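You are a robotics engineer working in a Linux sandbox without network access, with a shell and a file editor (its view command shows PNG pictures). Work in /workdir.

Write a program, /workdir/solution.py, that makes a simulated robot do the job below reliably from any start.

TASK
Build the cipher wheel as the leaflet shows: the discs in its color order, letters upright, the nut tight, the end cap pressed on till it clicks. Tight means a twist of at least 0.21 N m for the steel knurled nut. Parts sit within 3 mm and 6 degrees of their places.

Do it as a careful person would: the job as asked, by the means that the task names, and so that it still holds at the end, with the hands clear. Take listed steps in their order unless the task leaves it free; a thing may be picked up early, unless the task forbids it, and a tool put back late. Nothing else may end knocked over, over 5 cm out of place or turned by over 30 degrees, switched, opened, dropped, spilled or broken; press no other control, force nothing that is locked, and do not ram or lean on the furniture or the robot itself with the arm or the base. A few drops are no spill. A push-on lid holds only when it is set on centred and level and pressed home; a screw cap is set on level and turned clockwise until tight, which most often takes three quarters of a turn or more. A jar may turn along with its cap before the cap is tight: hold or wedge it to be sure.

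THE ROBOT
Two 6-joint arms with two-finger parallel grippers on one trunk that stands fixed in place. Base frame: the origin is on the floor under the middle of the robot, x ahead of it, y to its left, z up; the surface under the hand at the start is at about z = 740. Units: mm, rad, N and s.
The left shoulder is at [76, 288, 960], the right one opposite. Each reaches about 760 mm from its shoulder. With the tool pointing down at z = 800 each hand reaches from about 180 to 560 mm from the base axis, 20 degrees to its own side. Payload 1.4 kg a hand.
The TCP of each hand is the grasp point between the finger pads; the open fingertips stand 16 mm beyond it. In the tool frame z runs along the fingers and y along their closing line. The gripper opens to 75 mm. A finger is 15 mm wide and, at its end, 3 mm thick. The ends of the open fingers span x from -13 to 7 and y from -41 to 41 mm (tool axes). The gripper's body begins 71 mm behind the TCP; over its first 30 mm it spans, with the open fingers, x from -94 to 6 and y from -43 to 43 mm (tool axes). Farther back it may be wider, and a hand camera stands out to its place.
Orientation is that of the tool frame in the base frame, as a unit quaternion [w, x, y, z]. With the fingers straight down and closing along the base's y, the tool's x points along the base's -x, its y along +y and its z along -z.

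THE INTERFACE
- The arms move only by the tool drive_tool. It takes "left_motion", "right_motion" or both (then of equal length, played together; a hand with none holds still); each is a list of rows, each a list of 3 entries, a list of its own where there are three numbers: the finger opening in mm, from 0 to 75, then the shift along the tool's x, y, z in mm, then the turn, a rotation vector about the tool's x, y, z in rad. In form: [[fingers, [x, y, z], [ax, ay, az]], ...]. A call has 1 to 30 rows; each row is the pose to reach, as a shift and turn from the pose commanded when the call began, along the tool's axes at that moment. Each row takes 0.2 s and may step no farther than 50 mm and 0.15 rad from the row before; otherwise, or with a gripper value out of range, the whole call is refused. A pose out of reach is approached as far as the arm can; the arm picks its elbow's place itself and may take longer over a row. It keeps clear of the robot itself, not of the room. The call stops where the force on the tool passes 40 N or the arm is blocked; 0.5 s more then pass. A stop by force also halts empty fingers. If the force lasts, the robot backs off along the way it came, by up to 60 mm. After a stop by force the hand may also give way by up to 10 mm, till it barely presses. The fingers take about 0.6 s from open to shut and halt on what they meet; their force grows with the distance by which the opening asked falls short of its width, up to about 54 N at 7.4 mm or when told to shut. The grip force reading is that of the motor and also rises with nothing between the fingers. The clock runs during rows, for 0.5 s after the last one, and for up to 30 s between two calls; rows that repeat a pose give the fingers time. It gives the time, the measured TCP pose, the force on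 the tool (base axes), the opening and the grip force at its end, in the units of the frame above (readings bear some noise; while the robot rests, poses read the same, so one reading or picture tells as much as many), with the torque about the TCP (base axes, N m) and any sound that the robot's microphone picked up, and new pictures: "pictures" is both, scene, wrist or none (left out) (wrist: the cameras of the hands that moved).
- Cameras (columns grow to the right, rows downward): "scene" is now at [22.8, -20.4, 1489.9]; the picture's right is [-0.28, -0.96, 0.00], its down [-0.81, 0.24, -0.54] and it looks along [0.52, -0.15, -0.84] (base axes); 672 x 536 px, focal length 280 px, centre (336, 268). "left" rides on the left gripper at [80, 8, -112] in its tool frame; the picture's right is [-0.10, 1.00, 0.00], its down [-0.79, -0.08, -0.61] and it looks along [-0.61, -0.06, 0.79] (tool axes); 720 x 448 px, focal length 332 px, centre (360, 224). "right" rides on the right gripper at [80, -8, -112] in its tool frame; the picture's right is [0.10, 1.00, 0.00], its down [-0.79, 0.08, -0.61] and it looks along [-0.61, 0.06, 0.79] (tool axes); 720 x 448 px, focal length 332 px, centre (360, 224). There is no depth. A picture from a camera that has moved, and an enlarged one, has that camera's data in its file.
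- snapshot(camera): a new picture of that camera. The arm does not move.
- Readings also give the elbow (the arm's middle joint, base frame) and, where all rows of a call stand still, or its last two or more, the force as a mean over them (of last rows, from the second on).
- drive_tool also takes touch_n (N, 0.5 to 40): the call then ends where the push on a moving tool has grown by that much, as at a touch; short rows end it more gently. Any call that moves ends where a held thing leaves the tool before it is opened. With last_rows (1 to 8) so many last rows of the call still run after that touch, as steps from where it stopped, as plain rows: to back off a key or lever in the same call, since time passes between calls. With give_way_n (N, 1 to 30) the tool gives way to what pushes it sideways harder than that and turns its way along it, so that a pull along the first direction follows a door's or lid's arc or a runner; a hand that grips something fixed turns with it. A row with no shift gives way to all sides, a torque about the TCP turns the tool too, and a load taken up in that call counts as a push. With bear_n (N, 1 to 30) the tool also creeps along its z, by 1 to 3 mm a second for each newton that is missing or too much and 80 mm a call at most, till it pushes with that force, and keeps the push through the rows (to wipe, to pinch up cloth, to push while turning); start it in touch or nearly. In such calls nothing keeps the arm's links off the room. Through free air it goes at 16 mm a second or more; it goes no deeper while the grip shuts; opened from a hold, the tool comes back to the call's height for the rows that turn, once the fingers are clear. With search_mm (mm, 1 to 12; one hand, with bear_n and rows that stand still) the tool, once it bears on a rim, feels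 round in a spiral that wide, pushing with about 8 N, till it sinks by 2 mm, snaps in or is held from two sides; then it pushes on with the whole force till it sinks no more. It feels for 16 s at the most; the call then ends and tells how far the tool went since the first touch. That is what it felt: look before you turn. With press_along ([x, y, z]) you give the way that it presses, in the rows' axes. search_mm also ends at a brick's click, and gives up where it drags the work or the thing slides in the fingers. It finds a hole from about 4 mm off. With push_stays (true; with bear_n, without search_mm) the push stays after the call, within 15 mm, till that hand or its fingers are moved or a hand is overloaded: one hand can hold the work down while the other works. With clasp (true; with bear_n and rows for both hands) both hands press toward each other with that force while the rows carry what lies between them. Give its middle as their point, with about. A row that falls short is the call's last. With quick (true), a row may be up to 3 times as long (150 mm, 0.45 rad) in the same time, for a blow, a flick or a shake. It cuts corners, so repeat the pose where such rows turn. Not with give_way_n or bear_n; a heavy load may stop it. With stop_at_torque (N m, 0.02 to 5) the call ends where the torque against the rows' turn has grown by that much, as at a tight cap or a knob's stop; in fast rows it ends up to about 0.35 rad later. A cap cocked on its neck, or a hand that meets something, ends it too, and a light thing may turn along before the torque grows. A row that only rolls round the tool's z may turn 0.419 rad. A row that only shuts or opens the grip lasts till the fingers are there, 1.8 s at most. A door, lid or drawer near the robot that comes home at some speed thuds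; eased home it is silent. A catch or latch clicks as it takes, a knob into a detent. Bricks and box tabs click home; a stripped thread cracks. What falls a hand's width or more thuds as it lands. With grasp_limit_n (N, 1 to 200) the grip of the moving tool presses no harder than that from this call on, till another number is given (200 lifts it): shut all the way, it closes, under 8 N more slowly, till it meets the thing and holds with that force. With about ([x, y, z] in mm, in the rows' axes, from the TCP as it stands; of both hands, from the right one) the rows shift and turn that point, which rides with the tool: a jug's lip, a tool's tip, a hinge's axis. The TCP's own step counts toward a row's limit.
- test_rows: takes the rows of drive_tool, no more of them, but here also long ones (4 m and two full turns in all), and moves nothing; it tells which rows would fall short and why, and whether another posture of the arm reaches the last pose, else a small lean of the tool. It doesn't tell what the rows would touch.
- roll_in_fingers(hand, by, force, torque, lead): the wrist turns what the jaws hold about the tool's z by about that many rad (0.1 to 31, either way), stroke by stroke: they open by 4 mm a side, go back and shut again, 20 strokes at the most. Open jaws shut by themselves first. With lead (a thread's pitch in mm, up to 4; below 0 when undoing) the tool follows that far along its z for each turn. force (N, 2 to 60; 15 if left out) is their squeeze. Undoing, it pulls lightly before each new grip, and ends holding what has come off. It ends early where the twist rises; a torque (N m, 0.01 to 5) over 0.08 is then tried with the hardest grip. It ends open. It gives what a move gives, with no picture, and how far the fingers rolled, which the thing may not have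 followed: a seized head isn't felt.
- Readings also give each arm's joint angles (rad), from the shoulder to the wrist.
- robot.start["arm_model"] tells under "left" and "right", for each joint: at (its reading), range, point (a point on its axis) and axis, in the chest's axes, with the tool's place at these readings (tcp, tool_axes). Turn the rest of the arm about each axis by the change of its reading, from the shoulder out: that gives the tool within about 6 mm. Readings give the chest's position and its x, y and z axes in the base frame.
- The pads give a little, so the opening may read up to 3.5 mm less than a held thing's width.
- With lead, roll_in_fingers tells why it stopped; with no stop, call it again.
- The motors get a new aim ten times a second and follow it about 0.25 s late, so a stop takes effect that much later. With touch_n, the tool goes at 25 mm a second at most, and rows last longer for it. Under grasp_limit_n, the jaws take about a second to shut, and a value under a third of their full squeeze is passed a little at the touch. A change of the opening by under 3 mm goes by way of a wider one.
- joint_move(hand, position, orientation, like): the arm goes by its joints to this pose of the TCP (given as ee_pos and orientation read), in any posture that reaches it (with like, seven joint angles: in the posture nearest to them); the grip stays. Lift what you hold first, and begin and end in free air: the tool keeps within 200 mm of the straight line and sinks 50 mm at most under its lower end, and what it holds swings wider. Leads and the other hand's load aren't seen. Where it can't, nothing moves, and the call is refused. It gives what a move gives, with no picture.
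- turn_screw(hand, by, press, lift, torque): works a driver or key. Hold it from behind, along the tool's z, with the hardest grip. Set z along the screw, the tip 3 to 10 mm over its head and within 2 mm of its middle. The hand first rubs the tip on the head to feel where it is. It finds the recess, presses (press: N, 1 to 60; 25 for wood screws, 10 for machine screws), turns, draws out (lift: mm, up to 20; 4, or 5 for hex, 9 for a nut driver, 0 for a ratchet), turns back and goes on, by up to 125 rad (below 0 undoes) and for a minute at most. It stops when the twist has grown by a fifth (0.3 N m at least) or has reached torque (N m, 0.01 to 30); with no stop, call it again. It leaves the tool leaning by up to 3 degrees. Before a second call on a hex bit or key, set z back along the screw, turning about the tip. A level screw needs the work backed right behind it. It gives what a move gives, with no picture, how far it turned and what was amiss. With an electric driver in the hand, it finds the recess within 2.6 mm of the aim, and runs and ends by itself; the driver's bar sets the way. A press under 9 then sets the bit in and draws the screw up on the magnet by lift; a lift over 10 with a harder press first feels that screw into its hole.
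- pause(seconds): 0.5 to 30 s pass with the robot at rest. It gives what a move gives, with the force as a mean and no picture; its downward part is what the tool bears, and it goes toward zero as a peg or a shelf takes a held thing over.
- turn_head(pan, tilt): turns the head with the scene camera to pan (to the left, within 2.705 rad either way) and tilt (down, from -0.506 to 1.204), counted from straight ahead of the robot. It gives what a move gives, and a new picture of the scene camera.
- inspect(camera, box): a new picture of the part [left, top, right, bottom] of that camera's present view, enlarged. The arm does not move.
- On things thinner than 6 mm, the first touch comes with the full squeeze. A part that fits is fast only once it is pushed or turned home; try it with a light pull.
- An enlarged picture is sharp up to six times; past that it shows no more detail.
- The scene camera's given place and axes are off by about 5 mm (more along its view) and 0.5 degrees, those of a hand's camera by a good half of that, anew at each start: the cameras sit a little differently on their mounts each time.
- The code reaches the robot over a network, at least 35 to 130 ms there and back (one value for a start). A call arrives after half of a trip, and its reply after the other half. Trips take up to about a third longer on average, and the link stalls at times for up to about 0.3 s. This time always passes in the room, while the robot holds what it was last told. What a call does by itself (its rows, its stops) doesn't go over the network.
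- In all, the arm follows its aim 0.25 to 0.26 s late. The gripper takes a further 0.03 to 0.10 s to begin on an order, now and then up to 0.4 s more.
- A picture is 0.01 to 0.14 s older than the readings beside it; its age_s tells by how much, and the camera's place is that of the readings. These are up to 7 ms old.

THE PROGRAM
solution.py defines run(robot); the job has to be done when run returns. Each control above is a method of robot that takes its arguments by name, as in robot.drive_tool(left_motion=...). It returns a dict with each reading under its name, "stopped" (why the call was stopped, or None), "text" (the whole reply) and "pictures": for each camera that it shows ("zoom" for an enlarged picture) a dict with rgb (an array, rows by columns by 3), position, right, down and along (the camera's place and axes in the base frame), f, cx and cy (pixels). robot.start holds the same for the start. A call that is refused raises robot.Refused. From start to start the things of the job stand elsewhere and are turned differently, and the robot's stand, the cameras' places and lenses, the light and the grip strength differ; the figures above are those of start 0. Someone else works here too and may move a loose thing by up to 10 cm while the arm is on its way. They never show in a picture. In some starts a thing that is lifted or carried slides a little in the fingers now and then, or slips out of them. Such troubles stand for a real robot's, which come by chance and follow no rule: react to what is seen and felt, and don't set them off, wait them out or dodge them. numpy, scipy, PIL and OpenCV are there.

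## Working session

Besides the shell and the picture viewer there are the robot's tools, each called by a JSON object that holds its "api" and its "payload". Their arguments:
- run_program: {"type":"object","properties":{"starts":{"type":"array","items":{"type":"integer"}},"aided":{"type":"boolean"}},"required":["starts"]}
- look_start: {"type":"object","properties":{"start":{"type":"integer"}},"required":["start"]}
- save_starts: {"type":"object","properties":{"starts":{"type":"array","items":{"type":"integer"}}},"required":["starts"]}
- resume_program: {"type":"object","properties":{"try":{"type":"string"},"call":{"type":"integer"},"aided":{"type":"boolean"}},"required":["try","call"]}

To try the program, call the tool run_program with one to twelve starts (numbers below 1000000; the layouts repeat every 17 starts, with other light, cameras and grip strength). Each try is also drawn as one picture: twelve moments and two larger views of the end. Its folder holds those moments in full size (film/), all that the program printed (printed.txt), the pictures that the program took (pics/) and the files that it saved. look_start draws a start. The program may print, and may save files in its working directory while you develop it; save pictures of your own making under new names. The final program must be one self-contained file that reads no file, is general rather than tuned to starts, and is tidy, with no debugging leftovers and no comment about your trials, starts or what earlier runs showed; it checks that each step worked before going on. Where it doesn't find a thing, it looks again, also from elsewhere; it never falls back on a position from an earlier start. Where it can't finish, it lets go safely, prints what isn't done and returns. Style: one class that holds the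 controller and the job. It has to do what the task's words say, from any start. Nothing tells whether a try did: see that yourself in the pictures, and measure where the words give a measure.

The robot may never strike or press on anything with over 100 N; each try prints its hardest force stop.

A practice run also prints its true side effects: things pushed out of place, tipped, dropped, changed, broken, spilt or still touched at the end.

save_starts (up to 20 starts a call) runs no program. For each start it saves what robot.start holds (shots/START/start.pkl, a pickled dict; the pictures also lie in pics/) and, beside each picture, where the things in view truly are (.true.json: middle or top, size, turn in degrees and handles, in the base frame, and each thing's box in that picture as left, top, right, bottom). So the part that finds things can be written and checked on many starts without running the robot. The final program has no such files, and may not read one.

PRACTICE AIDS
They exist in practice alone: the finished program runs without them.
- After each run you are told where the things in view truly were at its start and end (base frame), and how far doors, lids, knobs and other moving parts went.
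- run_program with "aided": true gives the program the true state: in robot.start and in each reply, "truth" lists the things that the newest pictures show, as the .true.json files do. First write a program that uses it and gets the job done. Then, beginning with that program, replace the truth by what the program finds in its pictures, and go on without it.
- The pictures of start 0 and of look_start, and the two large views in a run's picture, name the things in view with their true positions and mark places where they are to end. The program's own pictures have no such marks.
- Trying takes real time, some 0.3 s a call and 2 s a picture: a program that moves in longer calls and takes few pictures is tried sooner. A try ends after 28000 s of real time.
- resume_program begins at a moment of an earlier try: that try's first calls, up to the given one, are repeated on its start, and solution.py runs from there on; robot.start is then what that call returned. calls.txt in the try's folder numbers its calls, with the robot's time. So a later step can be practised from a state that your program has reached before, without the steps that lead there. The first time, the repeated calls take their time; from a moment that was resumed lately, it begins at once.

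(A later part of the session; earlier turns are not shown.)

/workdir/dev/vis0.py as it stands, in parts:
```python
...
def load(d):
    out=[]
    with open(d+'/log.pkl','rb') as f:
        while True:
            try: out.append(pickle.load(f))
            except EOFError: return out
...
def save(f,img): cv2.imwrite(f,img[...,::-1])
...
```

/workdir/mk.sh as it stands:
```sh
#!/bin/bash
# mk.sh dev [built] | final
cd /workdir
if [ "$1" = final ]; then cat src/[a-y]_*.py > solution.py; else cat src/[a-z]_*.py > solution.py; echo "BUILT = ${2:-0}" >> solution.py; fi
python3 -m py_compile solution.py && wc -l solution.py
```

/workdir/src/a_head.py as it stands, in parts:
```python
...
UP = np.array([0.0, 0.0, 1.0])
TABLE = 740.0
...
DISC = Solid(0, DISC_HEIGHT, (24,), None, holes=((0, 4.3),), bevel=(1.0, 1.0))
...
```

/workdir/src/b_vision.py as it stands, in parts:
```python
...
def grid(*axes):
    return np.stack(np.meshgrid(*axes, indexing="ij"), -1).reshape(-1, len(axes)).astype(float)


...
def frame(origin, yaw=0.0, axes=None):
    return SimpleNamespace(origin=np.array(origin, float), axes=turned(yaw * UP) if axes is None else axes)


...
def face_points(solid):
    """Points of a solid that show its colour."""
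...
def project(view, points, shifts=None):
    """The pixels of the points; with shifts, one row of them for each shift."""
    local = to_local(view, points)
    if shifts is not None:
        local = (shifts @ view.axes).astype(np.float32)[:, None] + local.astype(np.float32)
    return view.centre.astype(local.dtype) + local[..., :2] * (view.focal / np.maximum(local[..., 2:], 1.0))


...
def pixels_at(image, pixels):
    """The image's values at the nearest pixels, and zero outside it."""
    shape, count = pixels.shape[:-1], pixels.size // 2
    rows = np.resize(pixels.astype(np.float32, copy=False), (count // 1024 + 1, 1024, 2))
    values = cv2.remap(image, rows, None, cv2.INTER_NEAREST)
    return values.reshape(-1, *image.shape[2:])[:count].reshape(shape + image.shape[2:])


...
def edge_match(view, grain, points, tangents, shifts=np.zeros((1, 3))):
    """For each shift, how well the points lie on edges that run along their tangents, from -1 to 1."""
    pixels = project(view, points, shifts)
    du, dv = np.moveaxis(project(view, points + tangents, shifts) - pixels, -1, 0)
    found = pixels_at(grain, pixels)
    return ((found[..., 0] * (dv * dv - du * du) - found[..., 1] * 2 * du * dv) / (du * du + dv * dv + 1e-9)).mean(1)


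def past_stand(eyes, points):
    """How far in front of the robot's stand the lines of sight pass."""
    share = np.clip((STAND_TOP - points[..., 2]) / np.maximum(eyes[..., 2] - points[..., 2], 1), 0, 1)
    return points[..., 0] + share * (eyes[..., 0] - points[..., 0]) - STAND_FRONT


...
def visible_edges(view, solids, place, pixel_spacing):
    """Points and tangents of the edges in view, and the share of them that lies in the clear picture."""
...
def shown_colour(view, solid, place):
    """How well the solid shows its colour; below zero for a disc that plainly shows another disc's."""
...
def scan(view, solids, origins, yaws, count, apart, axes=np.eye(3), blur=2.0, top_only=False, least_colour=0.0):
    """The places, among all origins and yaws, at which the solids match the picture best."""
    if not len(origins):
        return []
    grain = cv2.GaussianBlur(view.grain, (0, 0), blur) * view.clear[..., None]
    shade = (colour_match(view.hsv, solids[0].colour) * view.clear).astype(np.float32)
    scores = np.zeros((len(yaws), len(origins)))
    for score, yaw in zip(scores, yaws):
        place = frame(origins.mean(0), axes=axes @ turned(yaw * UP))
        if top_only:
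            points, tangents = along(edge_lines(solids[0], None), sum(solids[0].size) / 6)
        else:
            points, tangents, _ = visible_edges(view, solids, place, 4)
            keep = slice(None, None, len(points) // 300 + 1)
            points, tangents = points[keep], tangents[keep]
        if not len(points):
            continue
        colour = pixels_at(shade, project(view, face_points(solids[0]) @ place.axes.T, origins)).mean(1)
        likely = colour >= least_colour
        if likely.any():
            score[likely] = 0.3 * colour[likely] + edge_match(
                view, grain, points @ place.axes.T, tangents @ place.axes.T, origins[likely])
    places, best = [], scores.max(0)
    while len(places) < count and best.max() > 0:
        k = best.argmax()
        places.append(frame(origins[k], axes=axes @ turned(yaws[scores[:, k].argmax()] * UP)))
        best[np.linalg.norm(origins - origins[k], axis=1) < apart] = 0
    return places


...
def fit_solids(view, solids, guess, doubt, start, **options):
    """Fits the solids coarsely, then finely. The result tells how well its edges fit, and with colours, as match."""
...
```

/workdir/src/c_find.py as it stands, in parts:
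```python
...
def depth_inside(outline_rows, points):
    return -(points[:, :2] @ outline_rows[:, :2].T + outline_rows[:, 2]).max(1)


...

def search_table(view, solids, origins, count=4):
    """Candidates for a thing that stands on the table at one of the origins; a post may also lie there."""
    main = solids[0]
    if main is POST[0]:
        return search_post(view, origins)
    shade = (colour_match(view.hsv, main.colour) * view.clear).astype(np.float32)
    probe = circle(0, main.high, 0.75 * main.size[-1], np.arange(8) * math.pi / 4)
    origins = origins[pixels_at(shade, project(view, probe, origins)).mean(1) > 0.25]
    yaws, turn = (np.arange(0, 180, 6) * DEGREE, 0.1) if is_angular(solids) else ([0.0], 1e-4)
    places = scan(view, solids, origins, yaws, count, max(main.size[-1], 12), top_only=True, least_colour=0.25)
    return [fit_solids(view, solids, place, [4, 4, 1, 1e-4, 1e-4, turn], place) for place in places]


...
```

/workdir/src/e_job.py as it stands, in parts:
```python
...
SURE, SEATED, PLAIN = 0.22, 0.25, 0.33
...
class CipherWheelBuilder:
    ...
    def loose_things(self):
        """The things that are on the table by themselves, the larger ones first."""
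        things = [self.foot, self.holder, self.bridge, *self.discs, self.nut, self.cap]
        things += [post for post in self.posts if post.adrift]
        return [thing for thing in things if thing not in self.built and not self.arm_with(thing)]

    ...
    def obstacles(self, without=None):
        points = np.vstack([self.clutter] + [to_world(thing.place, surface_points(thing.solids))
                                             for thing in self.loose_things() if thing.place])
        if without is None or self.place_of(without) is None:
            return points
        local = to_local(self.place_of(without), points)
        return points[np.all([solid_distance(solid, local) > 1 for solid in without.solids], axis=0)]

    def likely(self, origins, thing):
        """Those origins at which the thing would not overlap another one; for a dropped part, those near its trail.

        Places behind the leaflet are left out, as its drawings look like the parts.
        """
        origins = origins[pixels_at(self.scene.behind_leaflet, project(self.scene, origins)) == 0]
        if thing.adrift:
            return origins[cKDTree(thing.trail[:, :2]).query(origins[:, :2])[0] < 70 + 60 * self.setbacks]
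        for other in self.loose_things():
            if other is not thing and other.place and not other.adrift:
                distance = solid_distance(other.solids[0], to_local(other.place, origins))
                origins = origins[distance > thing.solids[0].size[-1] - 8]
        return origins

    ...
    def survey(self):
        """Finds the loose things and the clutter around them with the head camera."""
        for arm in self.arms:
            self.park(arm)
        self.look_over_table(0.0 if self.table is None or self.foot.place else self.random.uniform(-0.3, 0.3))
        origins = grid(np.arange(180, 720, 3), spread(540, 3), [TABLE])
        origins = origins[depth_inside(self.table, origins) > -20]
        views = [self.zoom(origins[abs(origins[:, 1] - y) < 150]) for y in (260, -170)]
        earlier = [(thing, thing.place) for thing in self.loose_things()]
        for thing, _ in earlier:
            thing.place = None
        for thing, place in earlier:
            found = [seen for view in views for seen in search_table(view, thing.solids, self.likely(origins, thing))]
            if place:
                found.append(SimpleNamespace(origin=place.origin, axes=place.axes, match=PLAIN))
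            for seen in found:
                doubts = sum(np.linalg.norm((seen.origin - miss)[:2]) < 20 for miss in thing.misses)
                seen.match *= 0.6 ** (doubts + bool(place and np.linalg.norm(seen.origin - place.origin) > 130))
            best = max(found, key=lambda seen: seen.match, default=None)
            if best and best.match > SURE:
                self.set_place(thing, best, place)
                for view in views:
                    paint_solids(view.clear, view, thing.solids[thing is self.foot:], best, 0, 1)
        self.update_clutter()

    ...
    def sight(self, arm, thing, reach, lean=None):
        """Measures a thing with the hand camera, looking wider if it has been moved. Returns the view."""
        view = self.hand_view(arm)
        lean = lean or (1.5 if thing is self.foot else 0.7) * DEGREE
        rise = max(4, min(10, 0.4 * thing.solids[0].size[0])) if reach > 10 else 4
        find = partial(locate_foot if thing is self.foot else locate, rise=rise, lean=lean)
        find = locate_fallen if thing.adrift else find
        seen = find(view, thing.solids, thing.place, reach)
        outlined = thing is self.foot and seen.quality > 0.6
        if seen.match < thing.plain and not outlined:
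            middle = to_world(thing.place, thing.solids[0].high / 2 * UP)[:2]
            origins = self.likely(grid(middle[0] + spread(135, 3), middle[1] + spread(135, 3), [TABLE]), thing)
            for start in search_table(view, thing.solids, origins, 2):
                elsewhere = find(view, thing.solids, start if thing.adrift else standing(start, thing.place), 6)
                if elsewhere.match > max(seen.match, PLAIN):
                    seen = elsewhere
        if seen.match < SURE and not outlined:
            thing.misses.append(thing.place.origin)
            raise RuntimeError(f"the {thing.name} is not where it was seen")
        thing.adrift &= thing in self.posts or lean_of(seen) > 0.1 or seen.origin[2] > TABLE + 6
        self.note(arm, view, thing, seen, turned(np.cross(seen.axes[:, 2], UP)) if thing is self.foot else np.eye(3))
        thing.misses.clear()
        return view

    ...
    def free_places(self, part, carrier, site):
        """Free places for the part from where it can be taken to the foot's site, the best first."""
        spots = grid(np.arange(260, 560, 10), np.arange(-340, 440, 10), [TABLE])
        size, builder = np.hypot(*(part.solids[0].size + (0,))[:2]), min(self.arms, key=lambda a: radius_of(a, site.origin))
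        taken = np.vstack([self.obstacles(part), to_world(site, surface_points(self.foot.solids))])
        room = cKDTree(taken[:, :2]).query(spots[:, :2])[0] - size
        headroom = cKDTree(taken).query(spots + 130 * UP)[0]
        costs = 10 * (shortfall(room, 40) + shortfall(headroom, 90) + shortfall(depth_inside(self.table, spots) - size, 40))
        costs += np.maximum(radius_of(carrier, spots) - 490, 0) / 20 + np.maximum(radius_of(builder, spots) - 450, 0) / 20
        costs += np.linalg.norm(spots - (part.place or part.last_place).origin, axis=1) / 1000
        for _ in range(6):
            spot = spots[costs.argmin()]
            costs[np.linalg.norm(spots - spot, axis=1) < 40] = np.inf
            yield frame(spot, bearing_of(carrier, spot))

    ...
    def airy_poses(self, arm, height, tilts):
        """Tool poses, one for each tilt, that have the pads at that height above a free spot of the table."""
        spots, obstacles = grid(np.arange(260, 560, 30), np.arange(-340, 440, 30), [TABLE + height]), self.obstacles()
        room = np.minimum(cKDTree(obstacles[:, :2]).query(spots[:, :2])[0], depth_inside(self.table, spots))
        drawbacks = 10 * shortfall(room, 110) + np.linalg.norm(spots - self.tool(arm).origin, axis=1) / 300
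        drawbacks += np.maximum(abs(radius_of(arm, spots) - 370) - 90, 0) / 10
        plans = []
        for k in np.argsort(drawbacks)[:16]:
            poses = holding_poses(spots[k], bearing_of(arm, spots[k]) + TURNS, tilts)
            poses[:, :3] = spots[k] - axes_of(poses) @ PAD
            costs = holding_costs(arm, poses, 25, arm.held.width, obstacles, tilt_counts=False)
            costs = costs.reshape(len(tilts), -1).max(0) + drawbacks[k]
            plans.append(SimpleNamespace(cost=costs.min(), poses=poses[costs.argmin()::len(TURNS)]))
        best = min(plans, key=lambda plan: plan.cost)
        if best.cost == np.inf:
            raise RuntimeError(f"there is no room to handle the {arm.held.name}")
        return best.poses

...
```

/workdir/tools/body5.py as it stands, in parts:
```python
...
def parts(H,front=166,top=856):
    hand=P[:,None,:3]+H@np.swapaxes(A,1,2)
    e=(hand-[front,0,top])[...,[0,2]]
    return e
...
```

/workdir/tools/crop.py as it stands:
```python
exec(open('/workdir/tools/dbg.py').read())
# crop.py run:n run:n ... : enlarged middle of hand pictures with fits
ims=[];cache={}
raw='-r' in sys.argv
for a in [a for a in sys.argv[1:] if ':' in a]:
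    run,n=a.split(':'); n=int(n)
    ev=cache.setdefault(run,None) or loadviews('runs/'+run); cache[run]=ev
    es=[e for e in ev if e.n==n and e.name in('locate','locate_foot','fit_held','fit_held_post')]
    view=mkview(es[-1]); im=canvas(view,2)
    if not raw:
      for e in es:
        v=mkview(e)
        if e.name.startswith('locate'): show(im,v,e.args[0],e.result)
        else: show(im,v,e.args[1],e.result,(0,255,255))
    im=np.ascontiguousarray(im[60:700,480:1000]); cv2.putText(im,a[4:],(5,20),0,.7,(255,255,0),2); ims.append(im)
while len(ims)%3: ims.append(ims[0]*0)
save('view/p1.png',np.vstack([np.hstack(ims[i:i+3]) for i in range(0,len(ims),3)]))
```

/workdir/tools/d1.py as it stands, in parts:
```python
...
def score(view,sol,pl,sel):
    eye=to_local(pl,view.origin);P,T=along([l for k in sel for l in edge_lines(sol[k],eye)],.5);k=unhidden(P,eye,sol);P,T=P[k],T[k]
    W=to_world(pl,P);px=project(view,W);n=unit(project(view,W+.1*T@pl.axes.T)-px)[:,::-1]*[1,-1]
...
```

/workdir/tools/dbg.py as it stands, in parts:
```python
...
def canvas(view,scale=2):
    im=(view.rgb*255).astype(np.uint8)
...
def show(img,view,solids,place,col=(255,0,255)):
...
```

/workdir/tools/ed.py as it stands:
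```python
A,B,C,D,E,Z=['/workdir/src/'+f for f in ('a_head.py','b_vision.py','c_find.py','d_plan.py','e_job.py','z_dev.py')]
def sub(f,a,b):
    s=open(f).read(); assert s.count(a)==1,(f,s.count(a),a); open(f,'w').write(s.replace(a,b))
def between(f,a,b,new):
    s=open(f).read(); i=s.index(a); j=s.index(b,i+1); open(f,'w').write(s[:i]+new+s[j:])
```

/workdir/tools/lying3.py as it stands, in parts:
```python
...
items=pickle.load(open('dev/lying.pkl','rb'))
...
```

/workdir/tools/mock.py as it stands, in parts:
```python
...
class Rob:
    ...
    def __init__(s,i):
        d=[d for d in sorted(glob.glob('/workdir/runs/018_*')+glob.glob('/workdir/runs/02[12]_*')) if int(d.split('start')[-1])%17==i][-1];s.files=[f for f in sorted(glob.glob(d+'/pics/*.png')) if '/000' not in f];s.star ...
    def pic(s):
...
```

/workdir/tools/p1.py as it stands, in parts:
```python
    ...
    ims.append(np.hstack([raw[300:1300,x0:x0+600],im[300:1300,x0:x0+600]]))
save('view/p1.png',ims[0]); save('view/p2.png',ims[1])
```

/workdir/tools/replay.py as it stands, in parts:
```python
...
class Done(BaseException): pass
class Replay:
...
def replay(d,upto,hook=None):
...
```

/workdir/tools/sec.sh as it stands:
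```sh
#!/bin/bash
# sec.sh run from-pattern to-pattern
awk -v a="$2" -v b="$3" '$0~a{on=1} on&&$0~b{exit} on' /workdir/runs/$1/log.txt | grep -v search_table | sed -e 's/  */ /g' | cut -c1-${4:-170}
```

```bash
cd /workdir && sed -i "s#glob.glob('/workdir/runs/018_\*')+glob.glob('/workdir/runs/02\[12\]_\*')#[d[:-5] for d in glob.glob('/workdir/runs/0*/pics')]#" tools/mock.py && cat > tools/surv.py <<'EOF'
exec(open('tools/replay.py').read())
for d in sys.argv[1:]:
    log=load(d); n=[n for n,nm,r,k in log if nm=='inspect'][1]
    t=time.process_time()
    def hook(b): b.get_ready=lambda:(_ for _ in ()).throw(Done())
    ms={}
    inner=CipherWheelBuilder.set_place
    def sp(self,thing,seen,e): ms[thing.name]=(round(float(seen.match),2),*seen.origin[:2].round().astype(int).tolist()); inner(self,thing,seen,e)
    CipherWheelBuilder.set_place=sp
    b=replay(d,n,hook); CipherWheelBuilder.set_place=inner
    print(d,'%.1fs'%(time.process_time()-t),len(ms),{k:v for k,v in ms.items() if v[0]<0.65})
EOF
python3 tools/surv.py runs/033_*
```

```text
runs/033_start110 3.3s 12 {'foot': (0.64, 554, -43), 'post holder': (0.57, 584, -183)}
runs/033_start111 3.6s 12 {'post holder': (0.59, 427, -154)}
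runs/033_start112 3.1s 12 {'foot': (0.52, 489, -2), 'post holder': (0.63, 517, -154)}
runs/033_start113 3.6s 12 {'foot': (0.53, 396, -56), 'post holder': (0.56, 414, -234)}
runs/033_start114 4.1s 12 {'foot': (0.63, 420, 13), 'post holder': (0.61, 398, -144), 'white disc': (0.26, 280, 483)}
runs/033_start115 3.1s 12 {'foot': (0.59, 560, 52), 'post holder': (0.58, 537, -56)}
runs/033_start116 2.9s 12 {'foot': (0.61, 612, -7), 'post holder': (0.59, 573, -240)}
runs/033_start117 3.6s 12 {'foot': (0.58, 440, -27), 'post holder': (0.57, 449, -194)}
runs/033_start118 3.5s 12 {'post holder': (0.58, 475, -200)}
```

```bash
cd /workdir && python3 - <<'EOF'
exec(open('tools/replay.py').read())
d='runs/033_start114'
views=[]
def hook(b):
    b.get_ready=lambda:(_ for _ in ()).throw(Done())
    z=b.zoom
    def zoom(p): v=z(p); views.append(v); return v
    b.zoom=zoom
b=replay(d,6,hook)
print(b.table[-1])
s=[DISC._replace(colour='white')]
ims=[]
for v in views:
    o=grid(np.arange(180,220,3),np.arange(50,100,3),[740.])
    o=o[depth_inside(b.table,o)>-20];print(o.min(0))
    r=search_table(v,s,o)
    print([(p.origin,p.match,p.edges,p.quality) for p in r])
    g=frame([192,74,740]); p=fit_solids(v,s,g,[4,4,1,1e-4,1e-4,1e-4],g); print('direct',p.origin,p.match,p.edges,visible_edges(v,s,p,3)[2],shown_colour(v,s[0],p))
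    im=canvas(v,3); im[cv2.resize(v.clear,None,fx=3,fy=3)==0,2]=200; show(im,v,s,p)
    u=(project(v,np.array([[192,74,746.]]))[0]*3).astype(int); ims.append(im[u[1]-250:u[1]+60,u[0]-250:u[0]+250])
save('view/p1.png',np.hstack(ims))
EOF
```

```text
[ -1.   0. 192.]
[180.  50. 740.]
[(array([191.58,  73.84, 740.04]), np.float64(0.6316077346654282), np.float32(0.86168706), 0.9727054238319397), (array([213.31,  49.41, 740.  ]), np.float64(0.030859797438085153), np.float32(0.04175307), 0.0760810524225235), (array([211.2 ,  93.67, 739.97]), np.float64(-0.0061358711376487745), np.float32(-0.01772887), 0.11568790674209595), (array([185.09,  48.44, 739.98]), np.float64(-0.05162335612727105), np.float32(-0.09511701), 0.07415680587291718)]
direct [191.58  73.84 740.04] 0.6316077346654282 0.86168706 0.36082474226804123 1.0
[180.  50. 740.]
[(array([191.55,  73.99, 740.03]), np.float64(0.6306383063498231), np.float32(0.8603645), 0.9739277362823486), (array([206.8 ,  51.73, 740.01]), np.float64(-0.008723722248127466), np.float32(-0.011538041), 0.11393772065639496), (array([210.68,  94.31, 739.96]), np.float64(-0.00962338508886596), np.float32(-0.0396408), 0.10011019557714462), (array([179.88,  53.09, 740.  ]), np.float64(-0.021814056546712406), np.float32(-0.043987192), 0.09655892848968506)]
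direct [191.55  73.99 740.03] 0.6306383063498231 0.8603645 0.36082474226804123 1.0
```

View /workdir/view/p1.png

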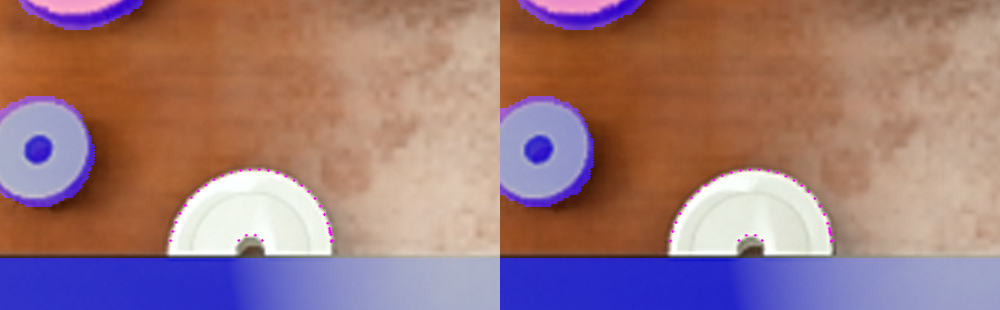

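```bash
cd /workdir && python3 - <<'EOF'
exec(open('tools/ed.py').read())
sub(B, '''        colour = pixels_at(shade, project(view, face_points(solids[0]) @ place.axes.T, origins)).mean(1)
        likely = colour >= least_colour
        if likely.any():
            score[likely] = 0.3 * colour[likely] + edge_match(
                view, grain, points @ place.axes.T, tangents @ place.axes.T, origins[likely])
''', '''        face = project(view, face_points(solids[0]) @ place.axes.T, origins)
        colour = pixels_at(shade, face).mean(1)
        likely = colour >= least_colour
        if likely.any():
            score[likely] = 0.3 * colour[likely] + edge_match(
                view, grain, points @ place.axes.T, tangents @ place.axes.T, origins[likely])
        if top_only:
            score /= np.maximum(pixels_at(view.clear, face).mean(1), 0.5)
''')
EOF
python3 tools/surv.py runs/033_*
```

```text
runs/033_start110 3.2s 12 {'foot': (0.64, 554, -43), 'post holder': (0.57, 584, -183)}
runs/033_start111 3.4s 12 {'post holder': (0.59, 427, -154)}
runs/033_start112 3.1s 12 {'foot': (0.52, 489, -2), 'post holder': (0.63, 517, -154)}
runs/033_start113 3.6s 12 {'foot': (0.53, 396, -56), 'post holder': (0.56, 414, -234)}
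runs/033_start114 4.3s 12 {'foot': (0.63, 420, 13), 'post holder': (0.61, 398, -144), 'white disc': (0.63, 192, 74)}
runs/033_start115 3.1s 12 {'foot': (0.59, 560, 52), 'post holder': (0.58, 537, -56)}
runs/033_start116 2.9s 12 {'foot': (0.61, 612, -7), 'post holder': (0.59, 573, -240)}
runs/033_start117 3.2s 11 {'foot': (0.58, 440, -27)}
runs/033_start118 3.4s 12 {'post holder': (0.58, 475, -200)}
```

```bash
cd /workdir && cat > tools/rank.py <<'EOF'
exec(open('tools/replay.py').read())
inner=search_table
def search_table(view,solids,origins,count=4):
    r=inner(view,solids,origins,14)
    if r:
        k=int(np.argmax([p.match for p in r]))
        if r[k].match>0.5 and k>0: print('  ',solids[0].colour,solids[0].size,'rank',k,'%.2f'%r[k].match,[p.origin[:2].round().astype(int).tolist() for p in r[:k+1]])
    return r
for d in sys.argv[1:]:
    log=load(d); n=[n for n,nm,r,k in log if nm=='inspect'][1];print(d)
    def hook(b): b.get_ready=lambda:(_ for _ in ()).throw(Done())
    b=replay(d,n,hook)
EOF
python3 tools/rank.py runs/033_*
```

```text
runs/033_start110
   white (7.7,) rank 1 0.80 [[529, 299], [427, 145]]
runs/033_start111
   white (7.7,) rank 1 0.79 [[446, 398], [498, 320]]
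runs/033_start112
runs/033_start113
runs/033_start114
   grey (45, 17) rank 1 0.61 [[600, -272], [398, -144]]
runs/033_start115
runs/033_start116
runs/033_start117
   grey (45, 17) rank 6 0.57 [[660, -85], [661, -60], [660, -100], [660, -128], [663, -31], [601, -492], [449, -194]]
runs/033_start118
   maple (52, 12) rank 1 0.80 [[355, -44], [338, -8]]
```

```bash
cd /workdir && python3 - <<'EOF'
exec(open('tools/ed.py').read())
sub(B, '''        face = project(view, face_points(solids[0]) @ place.axes.T, origins)
        colour = pixels_at(shade, face).mean(1)
''', '''        colour = pixels_at(shade, project(view, face_points(solids[0]) @ place.axes.T, origins)).mean(1)
''')
sub(B, '''        if top_only:
            score /= np.maximum(pixels_at(view.clear, face).mean(1), 0.5)
    places, best = [], scores.max(0)
''', '''    in_view = np.clip(0.4 + past_stand(view.origin, origins) / (2 * solids[0].size[-1]), 0.5, 1) if top_only else 1
    places, best = [], scores.max(0) / in_view
''')
sub(C, 'def search_table(view, solids, origins, count=4):', 'def search_table(view, solids, origins, count=8):')
EOF
python3 tools/rank.py runs/033_*; python3 tools/surv.py runs/033_*114 runs/033_*117; tools/sec.sh 033_start111 'add blue' '!!' 170 | tail -22
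```

```text
runs/033_start110
   white (7.7,) rank 1 0.80 [[529, 299], [427, 145]]
runs/033_start111
   white (7.7,) rank 1 0.79 [[446, 398], [498, 320]]
runs/033_start112
runs/033_start113
runs/033_start114
   grey (45, 17) rank 1 0.61 [[600, -272], [398, -144]]
runs/033_start115
   white (24,) rank 9 0.66 [[418, 461], [413, 489], [487, 541], [488, 449], [481, 517], [410, 530], [480, 483], [508, 443], [307, -2], [454, -76]]
runs/033_start116
runs/033_start117
   grey (45, 17) rank 4 0.57 [[207, -2], [204, 15], [204, -28], [204, 32], [449, -194]]
   steel (14.4,) rank 5 0.63 [[201, -20], [200, 5], [196, -37], [202, 18], [655, -359], [270, 110]]
   white (7.7,) rank 2 0.74 [[195, 420], [195, 404], [312, 221]]
runs/033_start118
runs/033_start114 4.4s 12 {'foot': (0.63, 420, 13), 'post holder': (0.61, 398, -144), 'white disc': (0.63, 192, 74)}
runs/033_start117 3.8s 12 {'foot': (0.58, 440, -27), 'post holder': (0.57, 449, -194)}
 22 55.3 == add blue disc
 22 55.3 - require foot
 22 55.3 - has_landed_well blue disc
 22 55.3 - fetch blue disc
 22 55.3 - require blue disc
 22 55.3 plan left cost 1.6 tilt 15 take yaw -70
 23 59.0 drive l 12 [ 266.7 -176.6 808.5] gap 66.0 F [0.0, 1.6, -1.2] M [0.0, -0.02, 0.01] 
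 23 59.0 locate blue m 0.60 q 0.73 d [3.6 2. 5.2] yaw -0.0 lean [-0.1 0.1] 0.1s
 23 59.0 - grasp left blue disc
 24 60.1 drive l 2 [ 271.4 -175. 784. ] gap 66.0 F [-0.7, 0.6, -0.2] M [-0.01, -0.01, 0.01] 
 25 62.1 drive l 6 {'touch_n': 4} [ 273.7 -174.6 762. ] gap 65.9 F [-0.2, -3.0, 2.0] M [0.04, -0.05, -0.01] TOUCH row 6 
 25 62.1 locate blue m 0.61 q 0.68 d [ 0.3 -0.8 0.4] yaw -0.0 lean [-0.2 0.6] 0.1s
 26 64.0 drive l 2 [ 271.6 -176.5 765.1] gap 46.0 F [1.5, -1.5, 0.6] M [0.04, 0.0, 0.01] 
 27 65.4 drive l 4 [ 270.8 -176.1 791. ] gap 46.0 F [-0.4, 0.4, -0.3] M [-0.02, 0.0, -0.05] 
 27 65.4 fit_held m 0.65 q 0.70 d [ 0.4 0.2 -0.8] rot [-0. 0.2 0.1] 0.1s
 27 65.4 put yaw (-49, 0.6)
 27 65.4 - peek left blue disc
 28 68.7 drive l 12 [410.6 13.8 924.7] gap 46.0 F [0.5, 0.4, 0.0] M [-0.02, -0.01, 0.01] 
 28 68.7 fit_held m 0.68 q 0.73 d [-0.1 0.1 -0.1] rot [-0. -0.2 0. ] 0.1s
 28 68.7 locate_foot m 0.07 e 0.12 q 0.14 d [ 3.3 -0.1 -7.1] yaw -0.4 lean [-0.3 -0.5] 0.3s
 28 68.7 locate_foot m 0.33 e 0.66 q 0.83 d [-0.7 9.9 -2.5] yaw -0.1 lean [0.1 0.1] 0.2s
 28 68.7 locate_foot m 0.02 e 0.03 q 0.11 d [-2.5 7. -8.9] yaw -4.3 lean [-0.7 -0.4] 0.2s
```

```bash
cd /workdir && python3 - <<'EOF'
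exec(open('tools/ed.py').read())
sub(B, '''    in_view = np.clip(0.4 + past_stand(view.origin, origins) / (2 * solids[0].size[-1]), 0.5, 1) if top_only else 1
    places, best = [], scores.max(0) / in_view
''', '''    places, best = [], scores.max(0)
''')
sub(C, 'def search_table(view, solids, origins, count=8):', 'def search_table(view, solids, origins, count=6):')
sub(E, '''        earlier = [(thing, thing.place) for thing in self.loose_things()]
''', '''        # What the robot's stand half hides would not stand out among the rest, so that strip is searched by itself.
        in_strip = past_stand(self.scene.origin, origins) < 15
        searches = list(product(views, (origins[in_strip], origins[~in_strip])))
        earlier = [(thing, thing.place) for thing in self.loose_things()]
''')
sub(E, '''            found = [seen for view in views for seen in search_table(view, thing.solids, self.likely(origins, thing))]
''', '''            found = [seen for view, area in searches for seen in search_table(view, thing.solids, self.likely(area, thing))]
''')
EOF
python3 tools/rank.py runs/033_*; python3 tools/surv.py runs/033_*114 runs/033_*117; tools/sec.sh 033_start111 'add blue' '!!' 170 | tail -8;  python3 tools/crop.py 033_start111:28 033_start111:29 033_start111:30; grep -n -B12 '!!' runs/033_start111/log.txt | cut -c1-170
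```

```text
runs/033_start110
   white (7.7,) rank 1 0.80 [[529, 299], [427, 145]]
runs/033_start111
   white (7.7,) rank 1 0.79 [[446, 398], [498, 320]]
runs/033_start112
runs/033_start113
runs/033_start114
   grey (45, 17) rank 1 0.61 [[600, -272], [398, -144]]
runs/033_start115
   white (24,) rank 9 0.66 [[418, 461], [413, 489], [487, 541], [488, 449], [481, 517], [410, 530], [480, 483], [508, 443], [307, -2], [454, -76]]
runs/033_start116
runs/033_start117
   steel (14.4,) rank 1 0.63 [[655, -359], [270, 110]]
runs/033_start118
runs/033_start114 4.9s 12 {'foot': (0.63, 420, 13), 'post holder': (0.61, 398, -144), 'white disc': (0.63, 192, 74)}
runs/033_start117 4.2s 12 {'foot': (0.58, 440, -27), 'post holder': (0.57, 449, -194)}
 27 65.4 fit_held m 0.65 q 0.70 d [ 0.4 0.2 -0.8] rot [-0. 0.2 0.1] 0.1s
 27 65.4 put yaw (-49, 0.6)
 27 65.4 - peek left blue disc
 28 68.7 drive l 12 [410.6 13.8 924.7] gap 46.0 F [0.5, 0.4, 0.0] M [-0.02, -0.01, 0.01] 
 28 68.7 fit_held m 0.68 q 0.73 d [-0.1 0.1 -0.1] rot [-0. -0.2 0. ] 0.1s
 28 68.7 locate_foot m 0.07 e 0.12 q 0.14 d [ 3.3 -0.1 -7.1] yaw -0.4 lean [-0.3 -0.5] 0.3s
 28 68.7 locate_foot m 0.33 e 0.66 q 0.83 d [-0.7 9.9 -2.5] yaw -0.1 lean [0.1 0.1] 0.2s
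 28 68.7 locate_foot m 0.02 e 0.03 q 0.11 d [-2.5 7. -8.9] yaw -4.3 lean [-0.7 -0.4] 0.2s
110- 25  62.1     locate blue m 0.61 q 0.68 d [ 0.3 -0.8  0.4] yaw -0.0 lean [-0.2  0.6] 0.1s
111- 26  64.0      drive l 2  [ 271.6 -176.5  765.1] gap 46.0 F [1.5, -1.5, 0.6] M [0.04, 0.0, 0.01]  
112- 27  65.4      drive l 4  [ 270.8 -176.1  791. ] gap 46.0 F [-0.4, 0.4, -0.3] M [-0.02, 0.0, -0.05]  
113- 27  65.4     fit_held  m 0.65 q 0.70 d [ 0.4  0.2 -0.8] rot [-0.   0.2  0.1] 0.1s
114- 27  65.4     put yaw (-49, 0.6)
115- 27  65.4  - peek left blue disc
116- 28  68.7      drive l 12  [410.6  13.8 924.7] gap 46.0 F [0.5, 0.4, 0.0] M [-0.02, -0.01, 0.01]  
117- 28  68.7     fit_held  m 0.68 q 0.73 d [-0.1  0.1 -0.1] rot [-0.  -0.2  0. ] 0.1s
118- 28  68.7     locate_foot m 0.07 e 0.12 q 0.14 d [ 3.3 -0.1 -7.1] yaw -0.4 lean [-0.3 -0.5] 0.3s
119- 28  68.7     search_table green 0.35@358,-16 -0.02@406,-20 0.0s
120- 28  68.7     locate_foot m 0.33 e 0.66 q 0.83 d [-0.7  9.9 -2.5] yaw -0.1 lean [0.1 0.1] 0.2s
121- 28  68.7     locate_foot m 0.02 e 0.03 q 0.11 d [-2.5  7.  -8.9] yaw -4.3 lean [-0.7 -0.4] 0.2s
122: 28  68.7 !! sight the foot is not where it was seenTraceback (most recent call last):
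  File "/workdir/tools/crop.py", line 9, in <module>
    view=mkview(es[-1]); im=canvas(view,2)
                ~~^^^^
IndexError: list index out of range
```

```bash
cd /workdir && python3 - <<'EOF'
exec(open('tools/ed.py').read())
sub(E, '''        seen = find(view, thing.solids, thing.place, reach)
        outlined = thing is self.foot and seen.quality > 0.6
        if seen.match < thing.plain and not outlined:
''', '''
        def convinces(place, least):
            return place.match > least or thing is self.foot and place.quality > 0.6

        seen = find(view, thing.solids, thing.place, reach)
        if not convinces(seen, thing.plain):
''')
sub(E, "if elsewhere.match > max(seen.match, PLAIN):", "if elsewhere.match > seen.match and convinces(elsewhere, PLAIN):")
sub(E, "if seen.match < SURE and not outlined:", "if not convinces(seen, SURE):")
sub(E, '''    def likely(self, origins, thing):
        """Those origins at which the thing would not overlap another one; for a dropped part, those near its trail.

        Places behind the leaflet are left out, as its drawings look like the parts.
        """
        origins = origins[pixels_at(self.scene.behind_leaflet, project(self.scene, origins)) == 0]
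''', '''    def in_the_open(self, points):
        """Those points that are not behind the leaflet: it may hide things, and its drawings look like the parts."""
        return points[pixels_at(self.scene.behind_leaflet, project(self.scene, points)) == 0]

    def table_spots(self, spacing):
        return self.in_the_open(grid(np.arange(260, 560, spacing), np.arange(-340, 440, spacing), [TABLE]))

    def likely(self, origins, thing):
        """Those origins at which the thing would not overlap another one; for a dropped part, those near its trail."""
        origins = self.in_the_open(origins)
''')
sub(E, "spots = grid(np.arange(260, 560, 10), np.arange(-340, 440, 10), [TABLE])", "spots = self.table_spots(10)")
sub(E, "spots, obstacles = grid(np.arange(260, 560, 30), np.arange(-340, 440, 30), [TABLE + height]), self.obstacles()", "spots, obstacles = self.table_spots(30) + height * UP, self.obstacles()")
EOF
./mk.sh dev; timeout 500 python3 tools/mock.py 12 | tail -8 | cut -c1-300
```

```text
1991 solution.py
The cipher wheel is built.
12 sim 417 calls 194 pics 92 cpu 15 site [420.  13.]->[420.  13.] blu:L10/1 yel:L10/1 red:L-10/7 whi:L-20/23 whi:L10/1 pur:L10/2 ora:L10/3 tea:L10/3 fir:R15/4 sec:L40/18 swivel u15 bri:L10/3 nut:L-5/3 turn l5 200 end:L-5/3 []
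```

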